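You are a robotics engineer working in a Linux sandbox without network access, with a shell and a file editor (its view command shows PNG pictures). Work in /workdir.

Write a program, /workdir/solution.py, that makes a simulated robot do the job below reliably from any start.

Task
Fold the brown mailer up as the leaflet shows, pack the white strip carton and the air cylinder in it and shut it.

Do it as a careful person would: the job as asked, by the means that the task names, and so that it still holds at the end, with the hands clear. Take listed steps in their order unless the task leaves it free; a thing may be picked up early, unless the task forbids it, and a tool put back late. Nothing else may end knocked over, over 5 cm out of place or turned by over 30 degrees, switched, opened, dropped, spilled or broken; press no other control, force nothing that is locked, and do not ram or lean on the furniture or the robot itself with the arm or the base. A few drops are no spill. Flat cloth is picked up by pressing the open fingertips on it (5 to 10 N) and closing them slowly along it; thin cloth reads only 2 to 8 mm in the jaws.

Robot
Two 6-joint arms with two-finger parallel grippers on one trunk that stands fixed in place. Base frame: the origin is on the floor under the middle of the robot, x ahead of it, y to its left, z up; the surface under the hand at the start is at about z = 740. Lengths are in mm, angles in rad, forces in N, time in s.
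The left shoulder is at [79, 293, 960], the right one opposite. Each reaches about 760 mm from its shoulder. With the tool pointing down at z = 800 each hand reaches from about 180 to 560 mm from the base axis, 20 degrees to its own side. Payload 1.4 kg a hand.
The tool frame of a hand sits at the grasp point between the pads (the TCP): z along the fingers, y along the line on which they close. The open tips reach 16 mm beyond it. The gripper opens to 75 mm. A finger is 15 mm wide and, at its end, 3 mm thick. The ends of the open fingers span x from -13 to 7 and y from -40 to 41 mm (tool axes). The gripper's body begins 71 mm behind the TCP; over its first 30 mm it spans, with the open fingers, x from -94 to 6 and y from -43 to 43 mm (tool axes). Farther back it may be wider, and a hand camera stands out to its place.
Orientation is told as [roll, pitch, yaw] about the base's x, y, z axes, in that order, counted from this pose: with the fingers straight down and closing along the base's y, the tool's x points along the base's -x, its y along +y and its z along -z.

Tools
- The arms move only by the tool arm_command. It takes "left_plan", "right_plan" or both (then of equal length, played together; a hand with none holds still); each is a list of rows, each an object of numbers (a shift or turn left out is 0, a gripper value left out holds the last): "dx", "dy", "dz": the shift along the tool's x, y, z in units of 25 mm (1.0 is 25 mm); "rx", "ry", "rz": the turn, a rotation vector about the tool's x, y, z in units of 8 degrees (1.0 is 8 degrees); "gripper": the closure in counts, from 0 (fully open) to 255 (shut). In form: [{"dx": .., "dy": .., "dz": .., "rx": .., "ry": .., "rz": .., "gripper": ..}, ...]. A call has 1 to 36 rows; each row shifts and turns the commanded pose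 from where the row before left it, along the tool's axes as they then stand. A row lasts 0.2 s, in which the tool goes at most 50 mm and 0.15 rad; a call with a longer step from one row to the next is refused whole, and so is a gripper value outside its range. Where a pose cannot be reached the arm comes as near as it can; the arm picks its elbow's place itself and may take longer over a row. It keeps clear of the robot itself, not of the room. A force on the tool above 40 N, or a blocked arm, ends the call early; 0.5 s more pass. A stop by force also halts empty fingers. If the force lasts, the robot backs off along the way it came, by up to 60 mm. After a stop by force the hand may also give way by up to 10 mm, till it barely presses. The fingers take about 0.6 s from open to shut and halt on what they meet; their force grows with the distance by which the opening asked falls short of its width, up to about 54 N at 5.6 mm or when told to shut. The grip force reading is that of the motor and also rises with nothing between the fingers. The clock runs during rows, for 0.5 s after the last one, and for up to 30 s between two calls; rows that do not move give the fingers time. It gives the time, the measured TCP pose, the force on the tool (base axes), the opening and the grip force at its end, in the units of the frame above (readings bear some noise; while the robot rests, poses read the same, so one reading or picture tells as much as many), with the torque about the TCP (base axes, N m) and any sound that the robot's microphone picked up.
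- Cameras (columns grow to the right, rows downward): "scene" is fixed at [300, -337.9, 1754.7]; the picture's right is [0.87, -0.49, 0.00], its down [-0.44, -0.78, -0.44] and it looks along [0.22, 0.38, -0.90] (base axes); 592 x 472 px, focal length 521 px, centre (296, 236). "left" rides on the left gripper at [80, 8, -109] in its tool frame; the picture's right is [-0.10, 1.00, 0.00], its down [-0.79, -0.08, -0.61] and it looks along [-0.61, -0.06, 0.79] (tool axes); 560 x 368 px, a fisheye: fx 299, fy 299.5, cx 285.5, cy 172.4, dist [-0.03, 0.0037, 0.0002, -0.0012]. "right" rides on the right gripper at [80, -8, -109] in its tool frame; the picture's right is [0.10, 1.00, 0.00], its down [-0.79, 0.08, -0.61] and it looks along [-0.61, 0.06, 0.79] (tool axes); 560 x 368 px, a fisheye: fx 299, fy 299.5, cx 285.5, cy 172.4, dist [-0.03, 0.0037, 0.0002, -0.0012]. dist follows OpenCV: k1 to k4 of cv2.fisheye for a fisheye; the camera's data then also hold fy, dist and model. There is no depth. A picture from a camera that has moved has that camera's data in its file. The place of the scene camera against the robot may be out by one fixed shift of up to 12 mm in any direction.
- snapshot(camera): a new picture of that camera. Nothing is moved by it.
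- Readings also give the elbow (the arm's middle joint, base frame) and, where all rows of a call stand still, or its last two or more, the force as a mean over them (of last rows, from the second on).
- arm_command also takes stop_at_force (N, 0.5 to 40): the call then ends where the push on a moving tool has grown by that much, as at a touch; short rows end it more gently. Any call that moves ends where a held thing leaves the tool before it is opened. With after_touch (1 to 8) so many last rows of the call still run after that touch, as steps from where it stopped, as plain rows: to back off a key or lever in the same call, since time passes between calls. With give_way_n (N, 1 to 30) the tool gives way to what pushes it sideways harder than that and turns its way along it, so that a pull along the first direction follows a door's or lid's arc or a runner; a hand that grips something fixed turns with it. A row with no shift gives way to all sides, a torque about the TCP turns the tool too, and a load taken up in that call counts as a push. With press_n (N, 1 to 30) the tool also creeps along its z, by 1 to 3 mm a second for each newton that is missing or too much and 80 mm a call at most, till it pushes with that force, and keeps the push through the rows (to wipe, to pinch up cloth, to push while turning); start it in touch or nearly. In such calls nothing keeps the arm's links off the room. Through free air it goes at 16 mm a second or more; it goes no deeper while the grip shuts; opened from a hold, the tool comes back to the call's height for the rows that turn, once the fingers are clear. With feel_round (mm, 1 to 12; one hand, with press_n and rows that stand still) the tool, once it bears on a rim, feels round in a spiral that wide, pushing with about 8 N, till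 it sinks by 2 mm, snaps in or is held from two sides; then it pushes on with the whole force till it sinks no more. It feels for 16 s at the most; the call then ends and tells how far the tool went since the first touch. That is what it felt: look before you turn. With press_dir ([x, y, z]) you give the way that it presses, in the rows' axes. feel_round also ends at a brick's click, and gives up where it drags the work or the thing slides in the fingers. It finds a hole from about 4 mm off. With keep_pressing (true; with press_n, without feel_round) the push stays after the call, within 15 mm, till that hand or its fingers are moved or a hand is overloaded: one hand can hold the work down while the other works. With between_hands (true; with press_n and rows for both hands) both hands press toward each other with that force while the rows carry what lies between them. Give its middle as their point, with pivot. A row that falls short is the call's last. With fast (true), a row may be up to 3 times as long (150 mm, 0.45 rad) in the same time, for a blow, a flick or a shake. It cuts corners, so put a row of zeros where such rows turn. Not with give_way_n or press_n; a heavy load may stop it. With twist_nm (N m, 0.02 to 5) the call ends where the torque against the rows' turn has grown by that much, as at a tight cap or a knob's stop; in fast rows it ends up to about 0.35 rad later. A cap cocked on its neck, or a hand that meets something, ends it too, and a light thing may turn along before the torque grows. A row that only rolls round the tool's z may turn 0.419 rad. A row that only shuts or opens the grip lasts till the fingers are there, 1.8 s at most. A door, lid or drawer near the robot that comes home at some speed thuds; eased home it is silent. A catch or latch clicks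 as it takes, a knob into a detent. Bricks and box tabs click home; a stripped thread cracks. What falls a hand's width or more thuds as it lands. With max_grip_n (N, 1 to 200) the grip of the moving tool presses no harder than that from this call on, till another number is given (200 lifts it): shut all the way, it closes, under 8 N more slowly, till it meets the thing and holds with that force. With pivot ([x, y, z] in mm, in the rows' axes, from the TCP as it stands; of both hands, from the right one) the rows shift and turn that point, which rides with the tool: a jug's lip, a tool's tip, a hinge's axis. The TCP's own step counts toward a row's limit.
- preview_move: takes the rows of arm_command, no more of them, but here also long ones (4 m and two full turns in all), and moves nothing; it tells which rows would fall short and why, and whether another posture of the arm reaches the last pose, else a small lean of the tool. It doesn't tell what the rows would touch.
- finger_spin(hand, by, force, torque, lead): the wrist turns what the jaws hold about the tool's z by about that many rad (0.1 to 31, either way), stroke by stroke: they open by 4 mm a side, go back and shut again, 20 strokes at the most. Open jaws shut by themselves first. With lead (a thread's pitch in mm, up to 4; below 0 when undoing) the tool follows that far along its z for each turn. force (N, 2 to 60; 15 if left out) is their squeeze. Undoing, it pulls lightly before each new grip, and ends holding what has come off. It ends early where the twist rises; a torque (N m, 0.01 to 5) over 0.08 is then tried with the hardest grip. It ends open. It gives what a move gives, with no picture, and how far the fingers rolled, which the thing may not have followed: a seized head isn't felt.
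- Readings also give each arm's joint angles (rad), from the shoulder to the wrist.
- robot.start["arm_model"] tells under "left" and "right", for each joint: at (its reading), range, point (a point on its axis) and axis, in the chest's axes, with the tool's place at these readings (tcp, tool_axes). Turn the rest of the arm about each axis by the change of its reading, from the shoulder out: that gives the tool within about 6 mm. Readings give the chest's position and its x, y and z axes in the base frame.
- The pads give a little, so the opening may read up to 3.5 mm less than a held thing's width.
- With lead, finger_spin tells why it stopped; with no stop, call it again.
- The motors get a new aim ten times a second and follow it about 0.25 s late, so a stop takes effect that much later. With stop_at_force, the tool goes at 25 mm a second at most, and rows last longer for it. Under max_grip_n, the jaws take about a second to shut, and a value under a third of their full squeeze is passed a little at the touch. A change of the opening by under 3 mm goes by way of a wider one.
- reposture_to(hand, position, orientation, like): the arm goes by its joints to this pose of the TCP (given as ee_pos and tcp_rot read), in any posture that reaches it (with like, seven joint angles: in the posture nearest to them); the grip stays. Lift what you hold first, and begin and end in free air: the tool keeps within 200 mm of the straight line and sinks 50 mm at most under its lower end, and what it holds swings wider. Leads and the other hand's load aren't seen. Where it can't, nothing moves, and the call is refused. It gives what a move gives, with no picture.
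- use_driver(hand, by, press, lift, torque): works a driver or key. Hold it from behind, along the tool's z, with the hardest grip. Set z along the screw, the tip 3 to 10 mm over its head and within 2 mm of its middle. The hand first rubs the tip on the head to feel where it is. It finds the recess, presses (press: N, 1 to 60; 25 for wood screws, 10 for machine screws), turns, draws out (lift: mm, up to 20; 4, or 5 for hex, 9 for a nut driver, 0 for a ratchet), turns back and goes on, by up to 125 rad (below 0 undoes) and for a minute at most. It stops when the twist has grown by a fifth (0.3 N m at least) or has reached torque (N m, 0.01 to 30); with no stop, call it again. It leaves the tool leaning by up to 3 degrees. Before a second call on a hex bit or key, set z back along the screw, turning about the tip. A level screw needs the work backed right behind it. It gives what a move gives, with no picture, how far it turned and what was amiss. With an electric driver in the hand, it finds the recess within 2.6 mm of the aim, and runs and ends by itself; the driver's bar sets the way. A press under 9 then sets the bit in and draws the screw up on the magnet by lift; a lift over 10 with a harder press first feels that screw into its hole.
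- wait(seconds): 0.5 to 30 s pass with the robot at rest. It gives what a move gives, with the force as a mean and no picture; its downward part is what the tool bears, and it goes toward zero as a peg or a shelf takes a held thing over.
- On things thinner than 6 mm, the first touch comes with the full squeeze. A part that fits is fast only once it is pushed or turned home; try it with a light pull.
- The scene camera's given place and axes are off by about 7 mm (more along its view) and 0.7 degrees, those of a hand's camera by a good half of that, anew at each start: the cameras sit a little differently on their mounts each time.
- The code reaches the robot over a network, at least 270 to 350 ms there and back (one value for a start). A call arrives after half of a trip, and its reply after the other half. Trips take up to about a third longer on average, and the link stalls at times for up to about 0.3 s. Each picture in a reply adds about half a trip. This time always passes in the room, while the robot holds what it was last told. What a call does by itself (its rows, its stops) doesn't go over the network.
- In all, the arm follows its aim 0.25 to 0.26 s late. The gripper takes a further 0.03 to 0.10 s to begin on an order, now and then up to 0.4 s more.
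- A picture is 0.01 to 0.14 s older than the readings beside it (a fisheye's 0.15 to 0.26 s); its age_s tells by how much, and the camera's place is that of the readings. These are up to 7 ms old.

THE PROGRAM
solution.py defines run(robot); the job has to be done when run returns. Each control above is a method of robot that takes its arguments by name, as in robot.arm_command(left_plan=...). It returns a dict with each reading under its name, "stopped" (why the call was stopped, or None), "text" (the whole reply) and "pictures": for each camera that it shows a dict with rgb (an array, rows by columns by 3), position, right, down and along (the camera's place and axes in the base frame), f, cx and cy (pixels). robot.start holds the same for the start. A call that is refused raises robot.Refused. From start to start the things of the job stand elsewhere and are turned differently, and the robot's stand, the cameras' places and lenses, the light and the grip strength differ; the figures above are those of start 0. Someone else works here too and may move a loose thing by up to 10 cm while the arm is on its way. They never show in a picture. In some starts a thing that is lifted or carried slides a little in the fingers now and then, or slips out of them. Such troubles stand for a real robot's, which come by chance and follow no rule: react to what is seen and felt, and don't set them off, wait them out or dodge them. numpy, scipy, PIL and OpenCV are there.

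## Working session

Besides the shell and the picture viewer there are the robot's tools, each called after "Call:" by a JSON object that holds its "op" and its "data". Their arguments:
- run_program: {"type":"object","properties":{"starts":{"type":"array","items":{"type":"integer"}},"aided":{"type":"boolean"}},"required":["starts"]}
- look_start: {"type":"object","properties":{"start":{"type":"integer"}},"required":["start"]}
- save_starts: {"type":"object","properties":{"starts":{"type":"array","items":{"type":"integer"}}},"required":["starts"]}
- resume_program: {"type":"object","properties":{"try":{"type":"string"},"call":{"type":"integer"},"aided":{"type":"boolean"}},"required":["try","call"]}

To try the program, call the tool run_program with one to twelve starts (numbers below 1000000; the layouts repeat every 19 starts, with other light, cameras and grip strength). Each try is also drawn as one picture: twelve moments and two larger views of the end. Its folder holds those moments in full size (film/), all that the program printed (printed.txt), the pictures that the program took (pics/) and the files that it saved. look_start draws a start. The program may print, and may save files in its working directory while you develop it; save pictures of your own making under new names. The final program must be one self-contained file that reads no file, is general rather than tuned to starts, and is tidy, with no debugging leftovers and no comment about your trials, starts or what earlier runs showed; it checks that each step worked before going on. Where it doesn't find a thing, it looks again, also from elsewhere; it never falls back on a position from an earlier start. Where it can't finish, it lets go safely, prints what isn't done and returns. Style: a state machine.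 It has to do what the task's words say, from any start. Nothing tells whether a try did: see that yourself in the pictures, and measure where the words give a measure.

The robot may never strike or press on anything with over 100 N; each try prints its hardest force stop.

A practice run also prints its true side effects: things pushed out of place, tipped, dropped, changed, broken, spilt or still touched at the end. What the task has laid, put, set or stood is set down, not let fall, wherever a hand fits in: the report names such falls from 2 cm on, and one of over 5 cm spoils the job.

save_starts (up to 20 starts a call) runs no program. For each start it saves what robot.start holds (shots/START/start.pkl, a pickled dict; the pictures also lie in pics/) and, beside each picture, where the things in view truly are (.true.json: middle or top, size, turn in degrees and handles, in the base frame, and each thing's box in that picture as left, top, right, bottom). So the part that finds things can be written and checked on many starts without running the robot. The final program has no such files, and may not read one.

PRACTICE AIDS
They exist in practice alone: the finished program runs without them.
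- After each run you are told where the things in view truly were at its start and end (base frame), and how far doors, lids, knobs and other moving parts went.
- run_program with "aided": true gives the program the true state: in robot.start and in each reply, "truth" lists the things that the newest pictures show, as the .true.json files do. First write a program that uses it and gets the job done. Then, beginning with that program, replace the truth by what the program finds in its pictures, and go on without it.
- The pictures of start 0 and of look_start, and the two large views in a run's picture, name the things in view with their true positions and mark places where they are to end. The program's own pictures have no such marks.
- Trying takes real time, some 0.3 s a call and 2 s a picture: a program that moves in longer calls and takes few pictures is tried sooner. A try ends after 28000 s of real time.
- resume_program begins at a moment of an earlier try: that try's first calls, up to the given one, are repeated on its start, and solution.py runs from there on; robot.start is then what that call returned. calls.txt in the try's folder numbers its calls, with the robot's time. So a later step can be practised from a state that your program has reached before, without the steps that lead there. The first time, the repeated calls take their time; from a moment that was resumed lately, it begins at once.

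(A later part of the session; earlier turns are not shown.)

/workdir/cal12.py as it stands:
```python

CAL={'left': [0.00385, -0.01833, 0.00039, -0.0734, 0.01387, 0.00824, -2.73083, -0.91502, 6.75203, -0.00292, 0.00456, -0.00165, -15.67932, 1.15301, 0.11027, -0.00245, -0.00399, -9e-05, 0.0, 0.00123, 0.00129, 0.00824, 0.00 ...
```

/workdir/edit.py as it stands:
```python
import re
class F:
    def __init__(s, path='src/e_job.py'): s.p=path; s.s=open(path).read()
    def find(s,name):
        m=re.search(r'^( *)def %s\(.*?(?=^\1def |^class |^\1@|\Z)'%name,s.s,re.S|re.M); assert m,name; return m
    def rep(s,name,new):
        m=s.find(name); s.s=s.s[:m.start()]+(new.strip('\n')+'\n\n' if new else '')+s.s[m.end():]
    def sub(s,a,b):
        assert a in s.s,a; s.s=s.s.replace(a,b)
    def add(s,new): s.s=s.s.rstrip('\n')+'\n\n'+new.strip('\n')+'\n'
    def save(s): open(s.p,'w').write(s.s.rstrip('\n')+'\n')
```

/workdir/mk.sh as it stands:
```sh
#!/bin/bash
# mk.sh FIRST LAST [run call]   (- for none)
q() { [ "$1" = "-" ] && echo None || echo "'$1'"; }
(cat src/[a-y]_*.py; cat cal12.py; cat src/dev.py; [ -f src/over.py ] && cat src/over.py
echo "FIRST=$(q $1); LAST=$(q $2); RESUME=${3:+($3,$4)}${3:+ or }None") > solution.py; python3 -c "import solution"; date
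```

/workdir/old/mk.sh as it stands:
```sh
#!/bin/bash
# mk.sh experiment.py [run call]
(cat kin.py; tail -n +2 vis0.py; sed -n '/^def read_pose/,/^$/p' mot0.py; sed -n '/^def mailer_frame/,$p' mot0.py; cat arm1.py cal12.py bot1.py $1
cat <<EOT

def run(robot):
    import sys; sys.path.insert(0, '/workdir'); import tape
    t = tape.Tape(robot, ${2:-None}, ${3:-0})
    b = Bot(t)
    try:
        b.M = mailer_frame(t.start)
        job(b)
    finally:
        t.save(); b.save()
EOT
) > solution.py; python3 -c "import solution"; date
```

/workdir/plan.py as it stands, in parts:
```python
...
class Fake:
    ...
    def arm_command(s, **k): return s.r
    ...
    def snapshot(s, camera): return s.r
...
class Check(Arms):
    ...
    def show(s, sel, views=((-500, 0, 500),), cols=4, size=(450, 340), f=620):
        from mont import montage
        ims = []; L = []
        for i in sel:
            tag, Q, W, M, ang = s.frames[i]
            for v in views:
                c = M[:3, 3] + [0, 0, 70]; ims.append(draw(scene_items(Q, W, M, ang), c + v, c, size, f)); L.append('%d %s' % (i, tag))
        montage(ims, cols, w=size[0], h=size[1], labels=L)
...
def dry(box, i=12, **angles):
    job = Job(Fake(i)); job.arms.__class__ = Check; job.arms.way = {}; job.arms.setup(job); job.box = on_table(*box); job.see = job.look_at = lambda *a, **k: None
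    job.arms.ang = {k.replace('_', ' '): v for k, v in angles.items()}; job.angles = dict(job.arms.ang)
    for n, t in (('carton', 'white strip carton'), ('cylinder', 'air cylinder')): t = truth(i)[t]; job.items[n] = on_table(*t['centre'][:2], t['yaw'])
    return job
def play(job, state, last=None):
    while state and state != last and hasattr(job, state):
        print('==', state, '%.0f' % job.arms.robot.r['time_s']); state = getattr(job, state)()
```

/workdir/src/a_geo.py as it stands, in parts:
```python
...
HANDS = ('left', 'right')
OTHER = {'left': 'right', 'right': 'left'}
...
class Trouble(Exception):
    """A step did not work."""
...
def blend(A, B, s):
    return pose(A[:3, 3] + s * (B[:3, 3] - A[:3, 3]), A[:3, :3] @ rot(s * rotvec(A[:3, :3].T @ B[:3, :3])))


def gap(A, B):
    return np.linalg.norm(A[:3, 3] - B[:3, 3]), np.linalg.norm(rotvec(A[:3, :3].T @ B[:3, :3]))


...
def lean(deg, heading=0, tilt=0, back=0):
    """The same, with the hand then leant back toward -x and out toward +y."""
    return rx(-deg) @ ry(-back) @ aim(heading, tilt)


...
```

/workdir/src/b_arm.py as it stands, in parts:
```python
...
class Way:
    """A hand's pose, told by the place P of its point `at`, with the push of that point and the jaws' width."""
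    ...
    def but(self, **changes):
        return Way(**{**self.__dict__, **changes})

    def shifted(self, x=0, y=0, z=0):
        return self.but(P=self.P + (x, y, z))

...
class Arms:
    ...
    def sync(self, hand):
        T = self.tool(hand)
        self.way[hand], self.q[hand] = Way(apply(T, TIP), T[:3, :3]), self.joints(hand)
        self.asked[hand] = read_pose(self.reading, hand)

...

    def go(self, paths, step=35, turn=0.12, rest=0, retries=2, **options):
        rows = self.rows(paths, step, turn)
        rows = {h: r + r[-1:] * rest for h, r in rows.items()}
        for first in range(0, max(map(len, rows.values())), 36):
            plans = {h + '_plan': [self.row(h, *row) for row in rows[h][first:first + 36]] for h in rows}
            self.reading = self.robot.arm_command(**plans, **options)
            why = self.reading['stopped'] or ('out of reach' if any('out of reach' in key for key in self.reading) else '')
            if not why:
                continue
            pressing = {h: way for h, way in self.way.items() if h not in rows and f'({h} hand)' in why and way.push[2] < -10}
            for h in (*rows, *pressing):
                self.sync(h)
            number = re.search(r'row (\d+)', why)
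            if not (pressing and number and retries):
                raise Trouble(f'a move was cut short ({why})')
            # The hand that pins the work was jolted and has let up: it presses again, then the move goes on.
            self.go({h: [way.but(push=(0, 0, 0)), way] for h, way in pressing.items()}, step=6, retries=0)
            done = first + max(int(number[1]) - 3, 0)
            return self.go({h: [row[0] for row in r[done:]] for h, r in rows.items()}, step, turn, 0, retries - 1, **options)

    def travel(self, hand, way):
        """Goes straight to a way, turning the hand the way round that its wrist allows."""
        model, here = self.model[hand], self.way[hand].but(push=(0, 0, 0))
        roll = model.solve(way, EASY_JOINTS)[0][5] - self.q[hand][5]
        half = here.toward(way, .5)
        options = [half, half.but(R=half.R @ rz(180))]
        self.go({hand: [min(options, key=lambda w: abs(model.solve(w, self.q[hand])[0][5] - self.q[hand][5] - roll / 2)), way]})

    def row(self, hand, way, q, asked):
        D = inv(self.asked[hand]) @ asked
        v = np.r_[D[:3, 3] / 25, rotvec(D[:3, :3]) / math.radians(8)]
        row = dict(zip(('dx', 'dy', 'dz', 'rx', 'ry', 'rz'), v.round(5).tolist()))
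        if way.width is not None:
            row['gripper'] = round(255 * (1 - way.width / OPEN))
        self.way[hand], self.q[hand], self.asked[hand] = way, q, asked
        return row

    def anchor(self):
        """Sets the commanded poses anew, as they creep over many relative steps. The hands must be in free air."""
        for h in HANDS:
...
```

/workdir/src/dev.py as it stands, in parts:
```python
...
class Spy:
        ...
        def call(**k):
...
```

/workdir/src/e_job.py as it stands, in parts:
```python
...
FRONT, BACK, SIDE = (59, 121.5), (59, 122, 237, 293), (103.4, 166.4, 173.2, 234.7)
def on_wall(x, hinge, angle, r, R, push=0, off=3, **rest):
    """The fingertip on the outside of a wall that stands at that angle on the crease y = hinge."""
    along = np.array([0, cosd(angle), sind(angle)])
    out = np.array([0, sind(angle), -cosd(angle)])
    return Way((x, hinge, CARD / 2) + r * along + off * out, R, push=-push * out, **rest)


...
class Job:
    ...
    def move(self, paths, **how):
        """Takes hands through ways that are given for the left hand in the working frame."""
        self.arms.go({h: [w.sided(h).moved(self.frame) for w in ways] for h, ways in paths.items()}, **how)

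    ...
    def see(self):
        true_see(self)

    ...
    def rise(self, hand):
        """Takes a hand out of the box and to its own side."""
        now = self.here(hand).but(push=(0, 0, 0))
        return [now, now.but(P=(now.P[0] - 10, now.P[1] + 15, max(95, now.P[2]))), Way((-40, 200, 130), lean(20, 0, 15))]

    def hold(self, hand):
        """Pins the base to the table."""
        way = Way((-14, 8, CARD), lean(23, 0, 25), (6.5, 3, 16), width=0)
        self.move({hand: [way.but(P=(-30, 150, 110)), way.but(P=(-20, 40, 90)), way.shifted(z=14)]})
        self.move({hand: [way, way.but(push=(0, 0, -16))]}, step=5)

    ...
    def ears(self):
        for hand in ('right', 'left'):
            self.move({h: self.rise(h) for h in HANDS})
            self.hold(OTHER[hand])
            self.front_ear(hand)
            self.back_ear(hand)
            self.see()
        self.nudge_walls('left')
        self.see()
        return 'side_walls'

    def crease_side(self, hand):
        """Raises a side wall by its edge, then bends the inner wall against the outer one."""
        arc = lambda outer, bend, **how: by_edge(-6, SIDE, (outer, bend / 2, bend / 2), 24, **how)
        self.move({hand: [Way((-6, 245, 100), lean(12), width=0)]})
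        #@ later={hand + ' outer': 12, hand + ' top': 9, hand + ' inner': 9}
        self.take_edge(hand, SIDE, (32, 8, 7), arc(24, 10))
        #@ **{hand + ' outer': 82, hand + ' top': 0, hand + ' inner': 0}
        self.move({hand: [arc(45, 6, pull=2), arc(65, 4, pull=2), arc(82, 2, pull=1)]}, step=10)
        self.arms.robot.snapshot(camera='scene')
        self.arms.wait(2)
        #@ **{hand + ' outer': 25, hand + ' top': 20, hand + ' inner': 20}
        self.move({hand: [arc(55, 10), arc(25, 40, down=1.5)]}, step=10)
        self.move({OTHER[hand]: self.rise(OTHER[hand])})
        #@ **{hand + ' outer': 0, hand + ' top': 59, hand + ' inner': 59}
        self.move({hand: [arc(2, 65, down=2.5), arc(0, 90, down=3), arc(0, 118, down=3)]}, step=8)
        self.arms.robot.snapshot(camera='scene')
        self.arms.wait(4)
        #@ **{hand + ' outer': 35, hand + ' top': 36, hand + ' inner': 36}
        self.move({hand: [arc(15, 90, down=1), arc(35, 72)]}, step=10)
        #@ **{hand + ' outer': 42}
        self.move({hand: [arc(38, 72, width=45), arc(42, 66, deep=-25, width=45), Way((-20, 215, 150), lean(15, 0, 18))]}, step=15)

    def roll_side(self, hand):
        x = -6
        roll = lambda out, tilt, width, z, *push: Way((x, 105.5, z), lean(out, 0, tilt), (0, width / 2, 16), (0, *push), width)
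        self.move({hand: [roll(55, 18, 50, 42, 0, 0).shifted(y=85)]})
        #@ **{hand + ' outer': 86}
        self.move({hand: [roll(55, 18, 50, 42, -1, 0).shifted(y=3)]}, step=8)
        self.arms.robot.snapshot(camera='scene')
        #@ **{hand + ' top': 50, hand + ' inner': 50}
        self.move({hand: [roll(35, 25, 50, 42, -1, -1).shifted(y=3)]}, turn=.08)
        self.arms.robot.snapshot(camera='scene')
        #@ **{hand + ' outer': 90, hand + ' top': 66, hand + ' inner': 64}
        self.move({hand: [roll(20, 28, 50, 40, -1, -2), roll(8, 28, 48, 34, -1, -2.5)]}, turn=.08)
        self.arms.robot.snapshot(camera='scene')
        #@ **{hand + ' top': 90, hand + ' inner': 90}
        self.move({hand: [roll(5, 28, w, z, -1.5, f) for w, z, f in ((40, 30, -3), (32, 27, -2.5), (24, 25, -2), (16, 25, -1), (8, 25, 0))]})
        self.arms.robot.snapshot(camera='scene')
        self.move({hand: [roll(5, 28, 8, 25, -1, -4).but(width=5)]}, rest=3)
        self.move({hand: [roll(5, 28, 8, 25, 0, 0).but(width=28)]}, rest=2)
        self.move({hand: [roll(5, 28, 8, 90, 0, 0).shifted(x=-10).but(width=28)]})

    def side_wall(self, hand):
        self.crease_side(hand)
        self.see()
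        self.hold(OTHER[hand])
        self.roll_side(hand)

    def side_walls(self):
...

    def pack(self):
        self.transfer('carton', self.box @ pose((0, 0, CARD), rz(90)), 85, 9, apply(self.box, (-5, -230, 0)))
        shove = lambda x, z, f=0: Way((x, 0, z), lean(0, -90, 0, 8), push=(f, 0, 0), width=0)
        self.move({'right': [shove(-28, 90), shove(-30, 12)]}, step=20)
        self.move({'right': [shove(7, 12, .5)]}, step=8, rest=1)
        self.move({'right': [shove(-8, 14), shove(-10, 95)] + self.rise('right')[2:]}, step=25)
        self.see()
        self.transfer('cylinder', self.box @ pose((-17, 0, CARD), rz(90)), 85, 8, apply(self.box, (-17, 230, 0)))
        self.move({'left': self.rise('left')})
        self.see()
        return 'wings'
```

Call:
{"op": "run_program", "data": {"starts": [0,4]}}

```text
start 0: the program ran to its end; ended at 15 s after 9 calls; force stops 0; side effects: none; picture: runs/048_start0/film.png
truly, at the start (base frame, mm): brown mailer middle [430.0, 6.0, 741.0], turned -116.0 degrees; white strip carton middle [627.0, -292.0, 750.0], turned -51.0 degrees; brown mailer inside top [433.0, 5.0, 743.0], turned -116.0 degrees; air cylinder middle [553.0, 355.0, 749.0], turned -72.0 degrees; brown mailer left front ear middle [406.0, 159.0, 741.0], turned to -0.0 degrees (shut 90.0, open 0.0); brown mailer front wall middle [349.0, 47.0, 741.0], turned to 0.0 degrees (shut 90.0, open 0.0); brown mailer left outer wall middle [490.0, 127.0, 741.0], turned to -0.0 degrees (shut 90.0, open 0.0); brown mailer left wall top middle [505.0, 159.0, 741.0], turned to 0.0 degrees (shut 90.0, open 0.0); brown mailer left inner wall middle [521.0, 189.0, 741.0], turned to 0.0 degrees (shut 90.0, open 0.0); brown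 mailer left back ear middle [566.0, 80.0, 741.0], turned to 0.0 degrees (shut 90.0, open 0.0); green plug gauge middle [532.0, -478.0, 782.0], turned -90.0 degrees; red plug gauge middle [532.0, -408.0, 782.0], turned -90.0 degrees; brown mailer right front ear middle [294.0, -67.0, 741.0], turned to -0.0 degrees (shut 90.0, open 0.0); brown mailer back wall middle [511.0, -34.0, 741.0], turned to -0.0 degrees (shut 90.0, open 0.0); yellow oil bottle middle [562.0, -552.0, 790.0], turned -90.0 degrees; brown mailer right outer wall middle [370.0, -114.0, 741.0], turned to -0.0 degrees (shut 90.0, open 0.0)
truly, at the end (base frame, mm): brown mailer middle [430.0, 6.0, 741.0], turned -116.0 degrees; white strip carton middle [627.0, -292.0, 750.0], turned -51.0 degrees; brown mailer inside top [433.0, 5.0, 743.0], turned -116.0 degrees; air cylinder middle [553.0, 355.0, 749.0], turned -72.0 degrees; brown mailer left front ear middle [406.0, 159.0, 741.0], turned to -0.0 degrees (shut 90.0, open 0.0); brown mailer front wall middle [349.0, 47.0, 741.0], turned to 0.0 degrees (shut 90.0, open 0.0); brown mailer left outer wall middle [490.0, 127.0, 741.0], turned to -0.0 degrees (shut 90.0, open 0.0); brown mailer left wall top middle [505.0, 159.0, 741.0], turned to 0.0 degrees (shut 90.0, open 0.0); brown mailer left inner wall middle [521.0, 189.0, 741.0], turned to 0.0 degrees (shut 90.0, open 0.0); brown mailer right inner wall middle [339.0, -176.0, 741.0], turned to 0.0 degrees (shut 90.0, open 0.0); brown mailer right wall top middle [354.0, -146.0, 741.0], turned to 0.0 degrees (shut 90.0, open 0.0); brown mailer left back ear middle [566.0, 80.0, 741.0], turned to 0.0 degrees (shut 90.0, open 0.0); brown mailer right front ear middle [294.0, -67.0, 741.0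], turned to -0.0 degrees (shut 90.0, open 0.0); brown mailer back wall middle [511.0, -34.0, 741.0], turned to -0.0 degrees (shut 90.0, open 0.0); brown mailer right outer wall middle [370.0, -114.0, 741.0], turned to -0.0 degrees (shut 90.0, open 0.0); red plug gauge middle [532.0, -408.0, 782.0], turned -90.0 degrees
truly, parts that move: brown mailer left front ear turns from 90 (shut) to 0 (open) degrees: -0 at the start, -0 to -0 on the way, -0 at the end; brown mailer front wall turns from 90 (shut) to 0 (open) degrees: 0 at the start, 0 to 0 on the way, 0 at the end; brown mailer left outer wall turns from 90 (shut) to 0 (open) degrees: -0 at the start, -0 to -0 on the way, -0 at the end; brown mailer left wall top turns from 90 (shut) to 0 (open) degrees: 0 at the start, 0 to 0 on the way, 0 at the end; brown mailer left inner wall turns from 90 (shut) to 0 (open) degrees: 0 at the start, 0 to 0 on the way, 0 at the end; brown mailer left back ear turns from 90 (shut) to 0 (open) degrees: 0 at the start, 0 to 0 on the way, 0 at the end; brown mailer right front ear turns from 90 (shut) to 0 (open) degrees: -0 at the start, -0 to -0 on the way, -0 at the end; brown mailer back wall turns from 90 (shut) to 0 (open) degrees: -0 at the start, -0 to -0 on the way, -0 at the end
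== 0 probe t=0
[268.9, -457.7, 949.7] [-0.002, 0.004, -0.002] {'stopped': None}
[268.3, -359.1, 950.4] [0.0, 0.005, -0.002] {'stopped': None}
[476.7, -358.6, 949.1] [-0.002, -0.012, 0.0] {'stopped': None, 'right hand out of reach, approached as far as the arm can': 'row 6 (row 6: joint 4 at its end (1 is at the shoulder); short by 20.0 mm and 0.0 rad)'}
[480.0, -358.8, 948.9] [-0.003, -0.021, 0.0] {'stopped': None, 'right hand out of reach, approached as far as the arm can': 'row 1 (row 1: joint 4 at its end (1 is at the shoulder); short by 34.0 mm and 0.0 rad)'}
[137.0, -356.2, 948.0] [-0.005, -0.005, 0.002] {'stopped': None, 'right hand out of reach, approached as far as the arm can': "row 10 (row 10: the arm would meet the robot's body; short by 33.0 mm and 0.0 rad)"}
[136.0, -356.2, 907.8] [-0.005, -0.005, 0.002] {'stopped': None, 'right hand out of reach, approached as far as the arm can': "row 2 (row 2: the arm would meet the robot's body; short by 9.0 mm and 0.0 rad)"}
[135.8, -356.2, 907.8] [-0.005, -0.003, 0.002] {'stopped': None, 'right hand out of reach, approached as far as the arm can': "row 1 (row 1: the arm would meet the robot's body; short by 26.0 mm and 0.0 rad)"}
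[209.9, -356.0, 906.6] [-0.001, 0.0, -0.002] {'stopped': None}
[211.2, -357.3, 906.0] [-0.001, 0.0, -0.002] {'stopped': None}

start 4: the program ran to its end; ended at 15 s after 9 calls; force stops 0; side effects: none; picture: runs/048_start4/film.png
truly, at the start (base frame, mm): brown mailer middle [255.0, -80.0, 742.0], turned -103.0 degrees; white strip carton middle [517.0, -266.0, 752.0], turned -74.0 degrees; brown mailer inside top [259.0, -81.0, 743.0], turned -103.0 degrees; air cylinder middle [358.0, 289.0, 749.0], turned -55.0 degrees; green plug gauge middle [382.0, -528.0, 782.0], turned -90.0 degrees; brown mailer left outer wall middle [287.0, 52.0, 742.0], turned to -0.0 degrees (shut 90.0, open 0.0); brown mailer left wall top middle [295.0, 86.0, 742.0], turned to -0.0 degrees (shut 90.0, open 0.0); yellow oil bottle middle [412.0, -602.0, 790.0], turned -90.0 degrees; red plug gauge middle [382.0, -458.0, 782.0], turned -90.0 degrees; brown mailer left front ear middle [198.0, 64.0, 742.0], turned to -0.0 degrees (shut 90.0, open 0.0); brown mailer left inner wall middle [303.0, 119.0, 742.0], turned to -0.0 degrees (shut 90.0, open 0.0); brown mailer left back ear middle [371.0, 22.0, 742.0], turned to 0.0 degrees (shut 90.0, open 0.0); brown mailer front wall middle [167.0, -59.0, 742.0], turned to -0.0 degrees (shut 90.0, open 0.0); brown mailer back wall middle [343.0, -101.0, 742.0], turned to -0.0 degrees (shut 90.0, open 0.0); brown mailer left lid wing middle [457.0, -9.0, 741.0], turned to 0.0 degrees (shut 90.0, open 0.0); brown mailer lid middle [430.0, -121.0, 741.0], turned to -0.0 degrees (shut 90.0, open 0.0)
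truly, at the end (base frame, mm): brown mailer middle [255.0, -80.0, 742.0], turned -103.0 degrees; white strip carton middle [517.0, -266.0, 752.0], turned -74.0 degrees; brown mailer inside top [259.0, -81.0, 743.0], turned -103.0 degrees; air cylinder middle [358.0, 289.0, 749.0], turned -55.0 degrees; brown mailer left outer wall middle [287.0, 52.0, 742.0], turned to -0.0 degrees (shut 90.0, open 0.0); brown mailer left wall top middle [295.0, 86.0, 742.0], turned to -0.0 degrees (shut 90.0, open 0.0); brown mailer left front ear middle [198.0, 64.0, 742.0], turned to -0.0 degrees (shut 90.0, open 0.0); brown mailer left inner wall middle [303.0, 119.0, 742.0], turned to -0.0 degrees (shut 90.0, open 0.0); brown mailer left back ear middle [371.0, 22.0, 742.0], turned to 0.0 degrees (shut 90.0, open 0.0); brown mailer front wall middle [167.0, -59.0, 742.0], turned to -0.0 degrees (shut 90.0, open 0.0); brown mailer back wall middle [343.0, -101.0, 742.0], turned to -0.0 degrees (shut 90.0, open 0.0); brown mailer right inner wall middle [208.0, -278.0, 742.0], turned to -0.0 degrees (shut 90.0, open 0.0); brown mailer left lid wing middle [457.0, -9.0, 741.0], turned to 0.0 degrees (shut 90.0, open 0.0); brown mailer right wall top middle [216.0, -245.0, 742.0], turned to -0.0 degrees (shut 90.0, open 0.0); brown mailer lid middle [430.0, -121.0, 741.0], turned to -0.0 degrees (shut 90.0, open 0.0); brown mailer right front ear middle [139.0, -182.0, 741.0], turned to 0.0 degrees (shut 90.0, open 0.0)
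truly, parts that move: brown mailer left outer wall turns from 90 (shut) to 0 (open) degrees: -0 at the start, -0 to -0 on the way, -0 at the end; brown mailer left wall top turns from 90 (shut) to 0 (open) degrees: -0 at the start, -0 to -0 on the way, -0 at the end; brown mailer left front ear turns from 90 (shut) to 0 (open) degrees: -0 at the start, -0 to -0 on the way, -0 at the end; brown mailer left inner wall turns from 90 (shut) to 0 (open) degrees: -0 at the start, -0 to -0 on the way, -0 at the end; brown mailer left back ear turns from 90 (shut) to 0 (open) degrees: 0 at the start, 0 to 0 on the way, 0 at the end; brown mailer front wall turns from 90 (shut) to 0 (open) degrees: -0 at the start, -0 to -0 on the way, -0 at the end; brown mailer back wall turns from 90 (shut) to 0 (open) degrees: -0 at the start, -0 to -0 on the way, -0 at the end; brown mailer left lid wing turns from 90 (shut) to 0 (open) degrees: 0 at the start, 0 to 0 on the way, 0 at the end
== 0 probe t=0
[296.4, -557.4, 950.8] [-0.014, 0.001, -0.005] {'stopped': None}
[298.3, -459.7, 947.0] [-0.007, 0.001, -0.002] {'stopped': None}
[453.0, -457.6, 955.8] [-0.009, -0.014, -0.002] {'stopped': None, 'right hand out of reach, approached as far as the arm can': 'row 5 (row 5: joint 4 at its end (1 is at the shoulder); short by 36.0 mm and 0.0 rad)'}
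[453.1, -456.9, 949.9] [-0.014, -0.005, 0.0] {'stopped': None, 'right hand out of reach, approached as far as the arm can': 'row 1 (row 1: joint 4 at its end (1 is at the shoulder); short by 36.0 mm and 0.0 rad)'}
[38.8, -458.3, 946.7] [-0.028, -0.003, -0.007] {'stopped': None}
[36.1, -457.8, 879.8] [-0.024, 0.0, -0.002] {'stopped': None, 'right hand out of reach, approached as far as the arm can': "row 3 (row 3: the arm would meet the robot's body; short by 6.0 mm and 0.0 rad)"}
[-18.0, -455.4, 876.1] [-0.005, -0.014, -0.005] {'stopped': None, 'right hand out of reach, approached as far as the arm can': "row 3 (row 3: the arm would meet the robot's body; short by 20.0 mm and 0.0 rad)"}
[57.3, -457.6, 876.5] [-0.012, -0.009, -0.002] {'stopped': None}
[57.6, -454.5, 878.4] [-0.002, -0.005, -0.002] {'stopped': None}
```

```bash
cd /workdir; ls -l --time-style=full-iso runs/048*/ runs/049*/ | grep -E "solution|printed"; rm src/over.py; ./mk.sh - pack
```

```text
-rw-r--r-- 1 agent agent    1327 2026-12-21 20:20:07.215357934 +0000 printed.txt
-rw-r--r-- 1 agent agent   48254 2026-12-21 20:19:56.059357934 +0000 solution.py
-rw-r--r-- 1 agent agent    1188 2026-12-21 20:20:07.939357934 +0000 printed.txt
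-rw-r--r-- 1 agent agent   48254 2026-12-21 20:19:56.124260480 +0000 solution.py
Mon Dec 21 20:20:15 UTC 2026ls: cannot access 'runs/049*/': No such file or directory
```

```bash
cd /workdir; cat > /tmp/e.py <<'EOF'
from edit import F
f=F('src/b_arm.py')
f.rep('go','''
    def go(self, paths, step=35, turn=0.12, rest=0, retries=2, **options):
        rows = {h: r + r[-1:] * rest for h, r in self.rows(paths, step, turn).items()}
        while all(rows.values()):
            before = {h: [self.asked[h]] + [row[2] for row in r] for h, r in rows.items()}
            self.reading = self.robot.arm_command(**{h + '_plan': [self.row(h, *row) for row in r[:36]] for h, r in rows.items()}, **options)
            if self.reading['stopped']:
                return self.resume(rows, step, turn, retries, options)
            done = 36
            for key, text in self.reading.items():
                if 'out of reach' in key:
                    done = self.fell_short(key.split()[0], text, before)
            rows = {h: r[done:] for h, r in rows.items()}

    def fell_short(self, hand, text, asked):
        """A row that fell short ends its call. A little is let pass; gives the number of rows that ran."""
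        done = int(re.search(r'row (\\d+)', text)[1])
        short = [float(v) for v in re.search(r'short by ([\\d.]+) mm and ([\\d.]+)', text).groups()]
        self.asked.update({h: poses[done] for h, poses in asked.items()})
        row = gap(asked[hand][done - 1], asked[hand][done])
        self.asked[hand] = blend(asked[hand][done], asked[hand][done - 1], min(1, max(short[0] / (row[0] + 1), short[1] / (row[1] + .02))))
        if short[0] > 25 or short[1] > .2:
            for h in asked:
                self.sync(h)
            raise Trouble(f'a pose is out of the {hand} arm\\'s reach ({text})')
        return done

    def resume(self, rows, step, turn, retries, options):
        """After a stop. If the hand that pins the work was jolted and has let up, it presses again and the move goes on."""
        why = self.reading['stopped']
        pressing = {h: way for h, way in self.way.items() if h not in rows and f'({h} hand)' in why and way.push[2] < -10}
        for h in (*rows, *pressing):
            self.sync(h)
        number = re.search(r'row (\\d+)', why)
        if not (pressing and number and retries):
            raise Trouble(f'a move was cut short ({why})')
        self.go({h: [way.but(push=(0, 0, 0)), way] for h, way in pressing.items()}, step=6, retries=0)
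        self.go({h: [row[0] for row in r[max(int(number[1]) - 3, 0):]] for h, r in rows.items()}, step, turn, 0, retries - 1, **options)
''')
f.save()
EOF
python3 /tmp/e.py; ./mk.sh - pack
```

```text
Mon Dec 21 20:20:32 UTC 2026
```

Call:
{"op": "run_program", "data": {"starts": [12], "aided": true}}

```text
start 12: the program ran to its end; ended at 401 s after 171 calls; force stops 0; side effects: spares box is still touched; spares box left front ear is still touched; picture: runs/049_start12/film.png
truly, at the start (base frame, mm): brown mailer middle [295.0, -13.0, 741.0], turned -88.0 degrees; white strip carton middle [498.0, -335.0, 750.0], turned -36.0 degrees; brown mailer inside top [299.0, -12.0, 743.0], turned -88.0 degrees; air cylinder middle [407.0, 323.0, 749.0], turned 85.0 degrees; green plug gauge middle [432.0, -528.0, 782.0], turned -90.0 degrees; red plug gauge middle [432.0, -458.0, 782.0], turned -90.0 degrees; yellow oil bottle middle [462.0, -602.0, 790.0], turned -90.0 degrees; brown mailer left outer wall middle [290.0, 122.0, 741.0], turned to -0.0 degrees (shut 90.0, open 0.0); brown mailer left wall top middle [289.0, 157.0, 741.0], turned to 0.0 degrees (shut 90.0, open 0.0); brown mailer left back ear middle [380.0, 116.0, 741.0], turned to 0.0 degrees (shut 90.0, open 0.0); brown mailer left inner wall middle [288.0, 191.0, 741.0], turned to 0.0 degrees (shut 90.0, open 0.0); brown mailer left front ear middle [202.0, 111.0, 741.0], turned to -0.0 degrees (shut 90.0, open 0.0); brown mailer back wall middle [385.0, -10.0, 741.0], turned to -0.0 degrees (shut 90.0, open 0.0); brown mailer left lid wing middle [471.0, 108.0, 741.0], turned to 0.0 degrees (shut 90.0, open 0.0); brown mailer front wall middle [204.0, -15.0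, 741.0], turned to 0.0 degrees (shut 90.0, open 0.0); brown mailer lid middle [474.0, -7.0, 741.0], turned to -0.0 degrees (shut 90.0, open 0.0)
truly, at the end (base frame, mm): brown mailer middle [370.0, 5.0, 742.0], turned -89.0 degrees; white strip carton middle [548.0, -304.0, 750.0], turned 0.0 degrees; air cylinder middle [532.0, 323.0, 749.0], turned 90.0 degrees; brown mailer left front ear middle [331.0, 104.0, 776.0], turned to 91.1 degrees (shut 90.0, open 0.0); brown mailer left outer wall middle [369.0, 138.0, 752.0], turned to 19.8 degrees (shut 90.0, open 0.0); brown mailer front wall middle [306.0, 5.0, 773.0], turned to 80.5 degrees (shut 90.0, open 0.0); brown mailer left back ear middle [409.0, 110.0, 776.0], turned to 81.0 degrees (shut 90.0, open 0.0); brown mailer left wall top middle [368.0, 171.0, 764.0], turned to 0.8 degrees (shut 90.0, open 0.0); brown mailer left inner wall middle [368.0, 171.0, 796.0], turned to 75.5 degrees (shut 90.0, open 0.0); brown mailer back wall middle [436.0, 6.0, 773.0], turned to 78.5 degrees (shut 90.0, open 0.0); brown mailer right front ear middle [333.0, -97.0, 776.0], turned to 85.5 degrees (shut 90.0, open 0.0); brown mailer right back ear middle [411.0, -99.0, 777.0], turned to 78.8 degrees (shut 90.0, open 0.0); brown mailer left lid wing middle [445.0, 122.0, 861.0], turned to 1.4 degrees (shut 90.0, open 0.0); brown mailer right outer wall middle [372.0, -130.0, 742.0], turned to 0.4 degrees (shut 90.0, open 0.0); brown mailer lid middle [446.0, 6.0, 861.0], turned to 6.9 degrees (shut 90.0, open 0.0); brown mailer right wall top middle [372.0, -165.0, 742.0], turned to -0.2 degrees (shut 90.0, open 0.0)
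truly, parts that move: brown mailer left outer wall turns from 90 (shut) to 0 (open) degrees: -0 at the start, -0 to 77 on the way, 19.8 at the end; brown mailer left wall top turns from 90 (shut) to 0 (open) degrees: 0 at the start, -0.1 to 14.5 on the way, 0.8 at the end; brown mailer left back ear turns from 90 (shut) to 0 (open) degrees: 0 at the start, -8.1 to 137.1 on the way, 81 at the end; brown mailer left inner wall turns from 90 (shut) to 0 (open) degrees: 0 at the start, -0.2 to 135.1 on the way, 75.5 at the end; brown mailer left front ear turns from 90 (shut) to 0 (open) degrees: -0 at the start, -3.1 to 149 on the way, 91.1 at the end; brown mailer back wall turns from 90 (shut) to 0 (open) degrees: -0 at the start, -0.1 to 138.7 on the way, 78.5 at the end; brown mailer left lid wing turns from 90 (shut) to 0 (open) degrees: 0 at the start, -0.1 to 4.1 on the way, 1.4 at the end; brown mailer front wall turns from 90 (shut) to 0 (open) degrees: 0 at the start, 0 to 136.1 on the way, 80.5 at the end
Fe=88 Lw=2 lid=7 RBe=79 RFe=86
== 138 side_walls t=331
139 crease_si:3 l(-6,245,100)d(-2,-2,-1)F(-5,-1,-0)w0 Lw=1
140 take_edge:10 l(-6,246,14)d(1,1,2)F(-1,-0,1)w0
141 take_edge:11 l(-6,235,0)d(2,-4,1)F(1,7,4)w0
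142 take_edge:12 l(-6,232,32)d(3,-14,6)F(-2,-1,1)w0 Li=1 Lt=1
143 take_edge:14 l(-6,194,74)d(-1,-1,-5)F(-1,0,0)w0
144 take_edge:15 l(-6,251,45)d(0,-3,1)F(-1,-1,0)w0
145 scoop:3 l(-6,245,4)d(2,-1,-0)F(2,1,0)w56
146 scoop:4 l(-6,220,4)d(4,7,-1)F(2,4,2)w55 Lo=2
147 pinch:2 l(-6,203,55)d(2,0,-4)F(3,1,-2)w55 Li=5 Lo=11 Lt=5
148 pinch:3 l(-6,203,55)d(2,0,-4)F(0,1,-0)w2g53 M(372,12,0.1) Li=8 Lo=19 Lt=9
149 crease_si:7 l(-6,118,114)d(0,5,-3)F(-1,4,-2)w2g53 M(372,12,0.0) B=79 flap=-1 LBe=86 Li=4 Lo=76 Lt=5
150 crease_si:8 #25 scene Lo=77 Lt=4
151 crease_si:9
152 crease_si:11 l(-6,184,72)d(2,-3,3)F(1,1,5)w2g53 M(372,12,-0.2) LBe=81 Li=21 Lo=30 Lt=14
153 crease_si:12 r(-40,-200,130)d(-2,-2,-3)F(-1,1,-2)w0 M(373,12,-0.2)
154 crease_si:14 l(-6,149,46)d(2,-1,-3)F(-2,4,3)w2g53 M(375,7,1.1 t0 z1) Li=104 Lo=1 Lt=11
155 crease_si:15 #26 scene Lo=2 RFe=86
156 crease_si:16 M(375,6,1.1 t0 z1) Li=106 Lt=10
157 crease_si:18 l(-6,145,85)d(-2,1,-5)F(-2,2,-0)w2g53 M(368,7,0.0 t2 z3) Li=73 Lo=30 Lt=4 RBe=79 Ro=1
158 crease_si:20 l(-20,215,150)d(2,-1,-1)F(-2,-1,-1)w45 M(369,6,0.0) Li=60 Lo=22 Lt=1 Ro=0
159 true_see:1 #27 scene
   see M(369,6,0.0) B=81 flap=-1 F=81 LBe=81 LFe=88 Li=60 Lo=22 Lt=1 Lw=1 lid=7 RBe=79 RFe=86 Ro=0
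160 hold:3 r(-14,-8,17)d(-1,-3,-0)F(-2,-2,2)w0 M(369,6,0.5) B=79 F=81 lid=7
161 hold:4 r(-14,-8,3)d(-3,-8,-4)F(2,-0,15)w0
162 roll_side:3 l(-6,190,42)d(2,-1,-1)F(-0,1,2)w50
163 roll_side:5 l(-6,108,42)d(2,-4,6)F(2,1,2)w50 M(369,5,0.5) LBe=88 Li=135 Lo=25 Lt=8
164 roll_side:6 #28 scene flap=-1
165 roll_side:8 l(-6,108,42)d(0,-3,0)F(-2,0,-0)w50 LBe=81 Li=131 Lo=13 Lt=5
166 roll_side:9 #29 scene Li=130
167 roll_side:11 l(-6,106,34)d(2,-3,-1)F(0,2,2)w48 LFe=89 Li=132 Lo=18 Lt=6
168 roll_side:12 #30 scene
169 roll_side:14 l(-6,106,25)d(1,-10,0)F(-0,-1,-1)w7 F=80 LFe=98 Li=76 Lo=20 Lt=1
170 roll_side:15 #31 scene
171 roll_side:16 l(-6,106,25)d(0,-4,-1)F(0,0,0)w5 M(371,5,0.7 t0 z1) B=78 LFe=91 stopped: stopped in row 5 (left hand): the held thing left the tool; the commanded pose is now the measured one
ERROR Trouble('a move was cut short (stopped in row 5 (left hand): the held thing left the tool; the commanded pose is now the measured one)') [('run', 964), ('side_walls', 853), ('side_wall', 850), ('roll_side', 842), ('move', 493), ('go', 352), ('resume', 380)]
```

```bash
cd /workdir; cat > /tmp/e.py <<'EOF'
from edit import F
f=F()
f.sub("""Way((-20, 215, 150), lean(15, 0, 18))]}, step=15)
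""","""Way((-20, 215, 150), lean(15, 0, 18))]}, step=15)
        self.see()
        return f'roll_side {hand}'
""")
f.sub("""        self.move({hand: [Way((-6, 245, 100), lean(12), width=0)]})
""","""        if self.arms.way[OTHER[hand]].push[2] > -10:
            self.move({h: self.rise(h) for h in HANDS})
            self.hold(OTHER[hand])
        self.move({hand: [Way((-6, 245, 100), lean(12), width=0)]})
""")
f.sub("return 'side_walls'","return 'crease_side left'")
f.rep('side_wall',''); f.rep('side_walls','')
f.rep('roll_side','''
    def roll_side(self, hand):
        """Takes the bent side wall between open jaws, stands it up and squeezes the inner wall home."""
        x = -6
        def roll(outer, r, out, tilt, width, inward=0, down=0):
            way = on_wall(x, SIDE[0], outer, r, lean(out, 0, tilt), inward, 1.5, at=(0, width / 2, 16), width=width)
            return way.but(push=way.push + (0, 0, -down))
        self.hold(OTHER[hand])
        low = lambda y: Way((x, y, 4), lean(52, 0, 10), (0, 22, 16), width=44)
        self.move({hand: [low(215).shifted(z=50), low(205)]})
        #@ **{hand + ' outer': 24, hand + ' top': 8, hand + ' inner': 120}
        self.move({hand: [low(160), roll(22, 50, 52, 12, 44)]}, step=10)
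        self.arms.robot.snapshot(camera='scene')
        #@ **{hand + ' outer': 88, hand + ' top': 8, hand + ' inner': 105}
        self.move({hand: [roll(45, 50, 40, 20, 44, 1.5), roll(70, 48, 24, 26, 44, 2), roll(88, 46, 10, 28, 44, 2)]}, step=8, turn=.08)
        self.arms.robot.snapshot(camera='scene')
        #@ **{hand + ' outer': 90, hand + ' top': 90, hand + ' inner': 90}
        self.move({hand: [roll(90, r, 5, 28, w, 2, f) for w, r, f in ((42, 34, 2), (36, 28, 2.5), (30, 26, 2.5), (23, 25, 2), (16, 25, 1), (9, 25, 0))]}, step=4)
        self.arms.robot.snapshot(camera='scene')
        self.move({hand: [roll(90, 25, 5, 28, 9, 1).but(width=4)]}, rest=3)
        self.move({hand: [roll(90, 25, 5, 28, 9, 1, 5).but(width=4)]}, rest=3)
        self.move({hand: [roll(90, 25, 5, 28, 9).but(width=28)]}, rest=2)
        self.move({hand: [roll(90, 90, 5, 28, 9).shifted(x=-10).but(width=28)]})
        self.see()
        return 'crease_side right' if hand == 'left' else 'pack'
''')
f.sub("""    def pack(self):
""","""    def pack(self):
        self.move({h: self.rise(h) for h in HANDS})
""")
f.save()
f=F('src/dev.py'); f.sub("state = getattr(job, state)()","state = getattr(job, state.split()[0])(*state.split()[1:])"); f.save()
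f=F('plan.py'); f.sub("hasattr(job, state):","hasattr(job, state.split()[0]):"); f.sub("state = getattr(job, state)()","state = getattr(job, state.split()[0])(*state.split()[1:])"); f.save()
EOF
python3 /tmp/e.py; cat > p1.py <<'EOF'
from plan import *
j=dry((370,15,0),back=81,front=81,left_front_ear=87,left_back_ear=81,right_front_ear=87,right_back_ear=81,left_outer=22,left_inner=60)
j.arms.quiet=True; j.move({h: j.rise(h) for h in HANDS}); j.arms.quiet=False
play(j,'roll_side left','crease_side right')
j.arms.show([3,4,5,6],views=((-420,0,120),(-250,150,450)))
EOF
python3 p1.py; ./mk.sh "crease_side left" pack 49 138
```

```text
== roll_side left 4
 5  16.4 roll_side:13 l-box=2(finger+/left inner)
 6  19.3 roll_side:16 l-box=-4(finger-/left inner)
 7  21.0 roll_side:18 l-box=-6(finger-/left inner)
 8  22.9 roll_side:19 l-box=-6(finger-/left inner)
 9  24.6 roll_side:20 l-box=5(finger-/left inner)
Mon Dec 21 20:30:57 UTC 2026
```

View /workdir/pics/m.png

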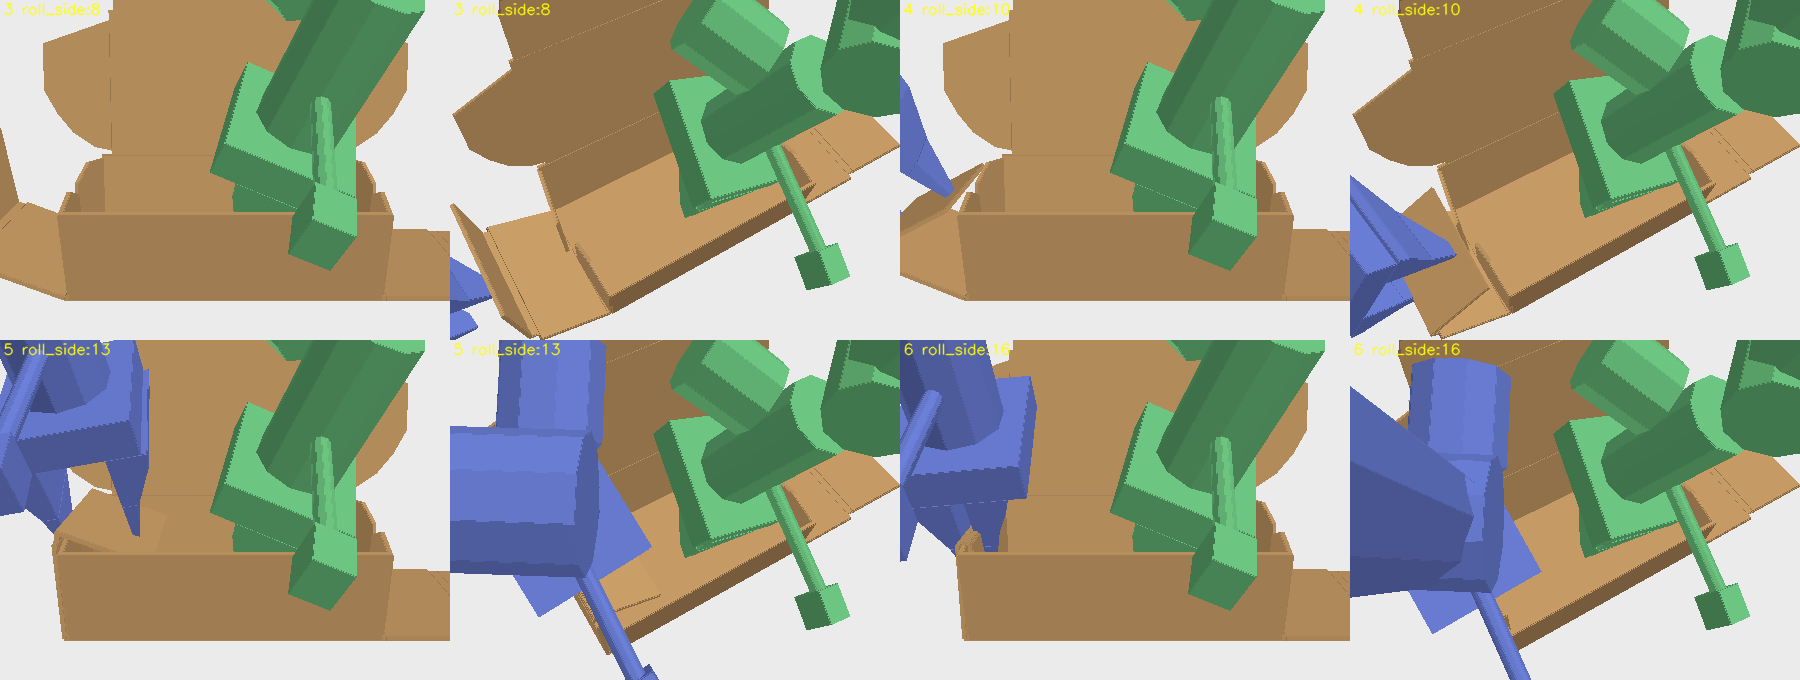

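```bash
cd /workdir; cat > /tmp/e.py <<'EOF'
from edit import F
f=F()
f.sub("lean(52, 0, 10), (0, 22, 16), width=44)","lean(50, 0, 10), (0, 35, 16), width=70)")
f.sub("#@ **{hand + ' outer': 24, hand + ' top': 8, hand + ' inner': 120}","#@ **{hand + ' outer': 24}")
f.sub("""roll(22, 50, 52, 12, 44)]}, step=10)
        self.arms.robot.snapshot(camera='scene')
        #@ **{hand + ' outer': 88, hand + ' top': 8, hand + ' inner': 105}
        self.move({hand: [roll(45, 50, 40, 20, 44, 1.5), roll(70, 48, 24, 26, 44, 2), roll(88, 46, 10, 28, 44, 2)]}, step=8, turn=.08)
""","""roll(22, 48, 50, 12, 70)]}, step=10)
        #@ **{hand + ' outer': 88}
        self.move({hand: [roll(45, 48, 52, 15, 70, 1.5), roll(70, 48, 52, 18, 70, 2.5), roll(88, 48, 52, 18, 70, 2.5)]}, step=8)
        self.arms.robot.snapshot(camera='scene')
        #@ **{hand + ' top': 8, hand + ' inner': 100}
        self.move({hand: [roll(89, 48, out, tilt, w, 2) for out, tilt, w in ((48, 20, 60), (40, 23, 52), (30, 26, 48), (20, 28, 46), (10, 28, 44))]}, turn=.08)
""")
f.save()
EOF
python3 /tmp/e.py; python3 p1.py; ./mk.sh "crease_side left" pack 49 138
```

```text
== roll_side left 4
 3  10.8 roll_side:8  l-box=-1(finger-/left inner)
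 4  13.1 roll_side:10 l-box=-7(finger-/left inner)
 5  15.6 roll_side:12 l-box=3(finger-/left inner)
 6  18.9 roll_side:15 l-box=4(finger+/left top)
 7  21.8 roll_side:18 l-box=-4(finger-/left inner)
 8  23.5 roll_side:20 l-box=-6(finger-/left inner)
 9  25.4 roll_side:21 l-box=-6(finger-/left inner)
10  27.1 roll_side:22 l-box=5(finger-/left inner)
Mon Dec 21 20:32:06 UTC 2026
```

Call:
{"op": "resume_program", "data": {"try": "049_start12", "call": 138, "aided": true}}

```text
start 12: the program ran to its end; ended at 328 s after 1 calls; force stops 1, the hardest at 40 N; side effects: spares box back is still touched; picture: runs/050_start12/film.png
truly, at the start (base frame, mm): brown mailer middle [295.0, -13.0, 741.0], turned -88.0 degrees; white strip carton middle [498.0, -335.0, 750.0], turned -36.0 degrees; brown mailer inside top [299.0, -12.0, 743.0], turned -88.0 degrees; air cylinder middle [407.0, 323.0, 749.0], turned 85.0 degrees; green plug gauge middle [432.0, -528.0, 782.0], turned -90.0 degrees; red plug gauge middle [432.0, -458.0, 782.0], turned -90.0 degrees; yellow oil bottle middle [462.0, -602.0, 790.0], turned -90.0 degrees; brown mailer left outer wall middle [290.0, 122.0, 741.0], turned to -0.0 degrees (shut 90.0, open 0.0); brown mailer left wall top middle [289.0, 157.0, 741.0], turned to 0.0 degrees (shut 90.0, open 0.0); brown mailer left back ear middle [380.0, 116.0, 741.0], turned to 0.0 degrees (shut 90.0, open 0.0); brown mailer left inner wall middle [288.0, 191.0, 741.0], turned to 0.0 degrees (shut 90.0, open 0.0); brown mailer left front ear middle [202.0, 111.0, 741.0], turned to -0.0 degrees (shut 90.0, open 0.0); brown mailer back wall middle [385.0, -10.0, 741.0], turned to -0.0 degrees (shut 90.0, open 0.0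); brown mailer left lid wing middle [471.0, 108.0, 741.0], turned to 0.0 degrees (shut 90.0, open 0.0); brown mailer front wall middle [204.0, -15.0, 741.0], turned to 0.0 degrees (shut 90.0, open 0.0); brown mailer lid middle [474.0, -7.0, 741.0], turned to -0.0 degrees (shut 90.0, open 0.0)
truly, at the end (base frame, mm): brown mailer middle [307.0, -47.0, 742.0], turned -44.0 degrees; white strip carton middle [548.0, -304.0, 750.0], turned 0.0 degrees; brown mailer inside top [309.0, -44.0, 743.0], turned -44.0 degrees; air cylinder middle [531.0, 324.0, 749.0], turned 90.0 degrees; brown mailer back wall middle [370.0, 18.0, 741.0], turned to 0.0 degrees (shut 90.0, open 0.0); brown mailer left back ear middle [278.0, 105.0, 742.0], turned to 0.1 degrees (shut 90.0, open 0.0); brown mailer lid middle [432.0, 82.0, 742.0], turned to 0.0 degrees (shut 90.0, open 0.0); brown mailer right back ear middle [459.0, -71.0, 742.0], turned to 0.1 degrees (shut 90.0, open 0.0); brown mailer left lid wing middle [349.0, 163.0, 742.0], turned to 0.1 degrees (shut 90.0, open 0.0); brown mailer left outer wall middle [210.0, 47.0, 742.0], turned to 0.0 degrees (shut 90.0, open 0.0); brown mailer left wall top middle [185.0, 71.0, 742.0], turned to -0.0 degrees (shut 90.0, open 0.0); brown mailer right outer wall middle [404.0, -141.0, 742.0], turned to 0.0 degrees (shut 90.0, open 0.0); brown mailer front wall middle [244.0, -112.0, 742.0], turned to -0.0 degrees (shut 90.0, open 0.0); brown mailer right lid wing middle [515.0, 2.0, 742.0], turned to 0.1 degrees (shut 90.0, open 0.0); brown mailer left inner wall middle [160.0, 95.0, 742.0], turned to -0.0 degrees (shut 90.0, open 0.0); brown mailer right wall top middle [429.0, -165.0, 742.0], turned to 0.1 degrees (shut 90.0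, open 0.0)
truly, parts that move: brown mailer left outer wall turns from 90 (shut) to 0 (open) degrees: -0 at the start, -0 to 0.1 on the way, 0 at the end; brown mailer left wall top turns from 90 (shut) to 0 (open) degrees: 0 at the start, 0 to 0 on the way, -0 at the end; brown mailer left back ear turns from 90 (shut) to 0 (open) degrees: 0 at the start, 0 to 0.1 on the way, 0.1 at the end; brown mailer left inner wall turns from 90 (shut) to 0 (open) degrees: 0 at the start, 0 to 0 on the way, -0 at the end; brown mailer left front ear turns from 90 (shut) to 0 (open) degrees: -0 at the start, -0 to -0 on the way, 0 at the end; brown mailer back wall turns from 90 (shut) to 0 (open) degrees: -0 at the start, -0 to -0 on the way, 0 at the end; brown mailer left lid wing turns from 90 (shut) to 0 (open) degrees: 0 at the start, 0 to 0.1 on the way, 0.1 at the end; brown mailer front wall turns from 90 (shut) to 0 (open) degrees: 0 at the start, -0.1 to 0.1 on the way, -0 at the end
139 true_see:1 #0 scene M(307,-47,46.0 t0 z1)
   see M(307,-47,46.0) flap=-1 LFe=88 RFe=86
== 139 crease_side t=327
ERROR TypeError("Job.crease_side() missing 1 required positional argument: 'hand'") [('run', 961)]
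```

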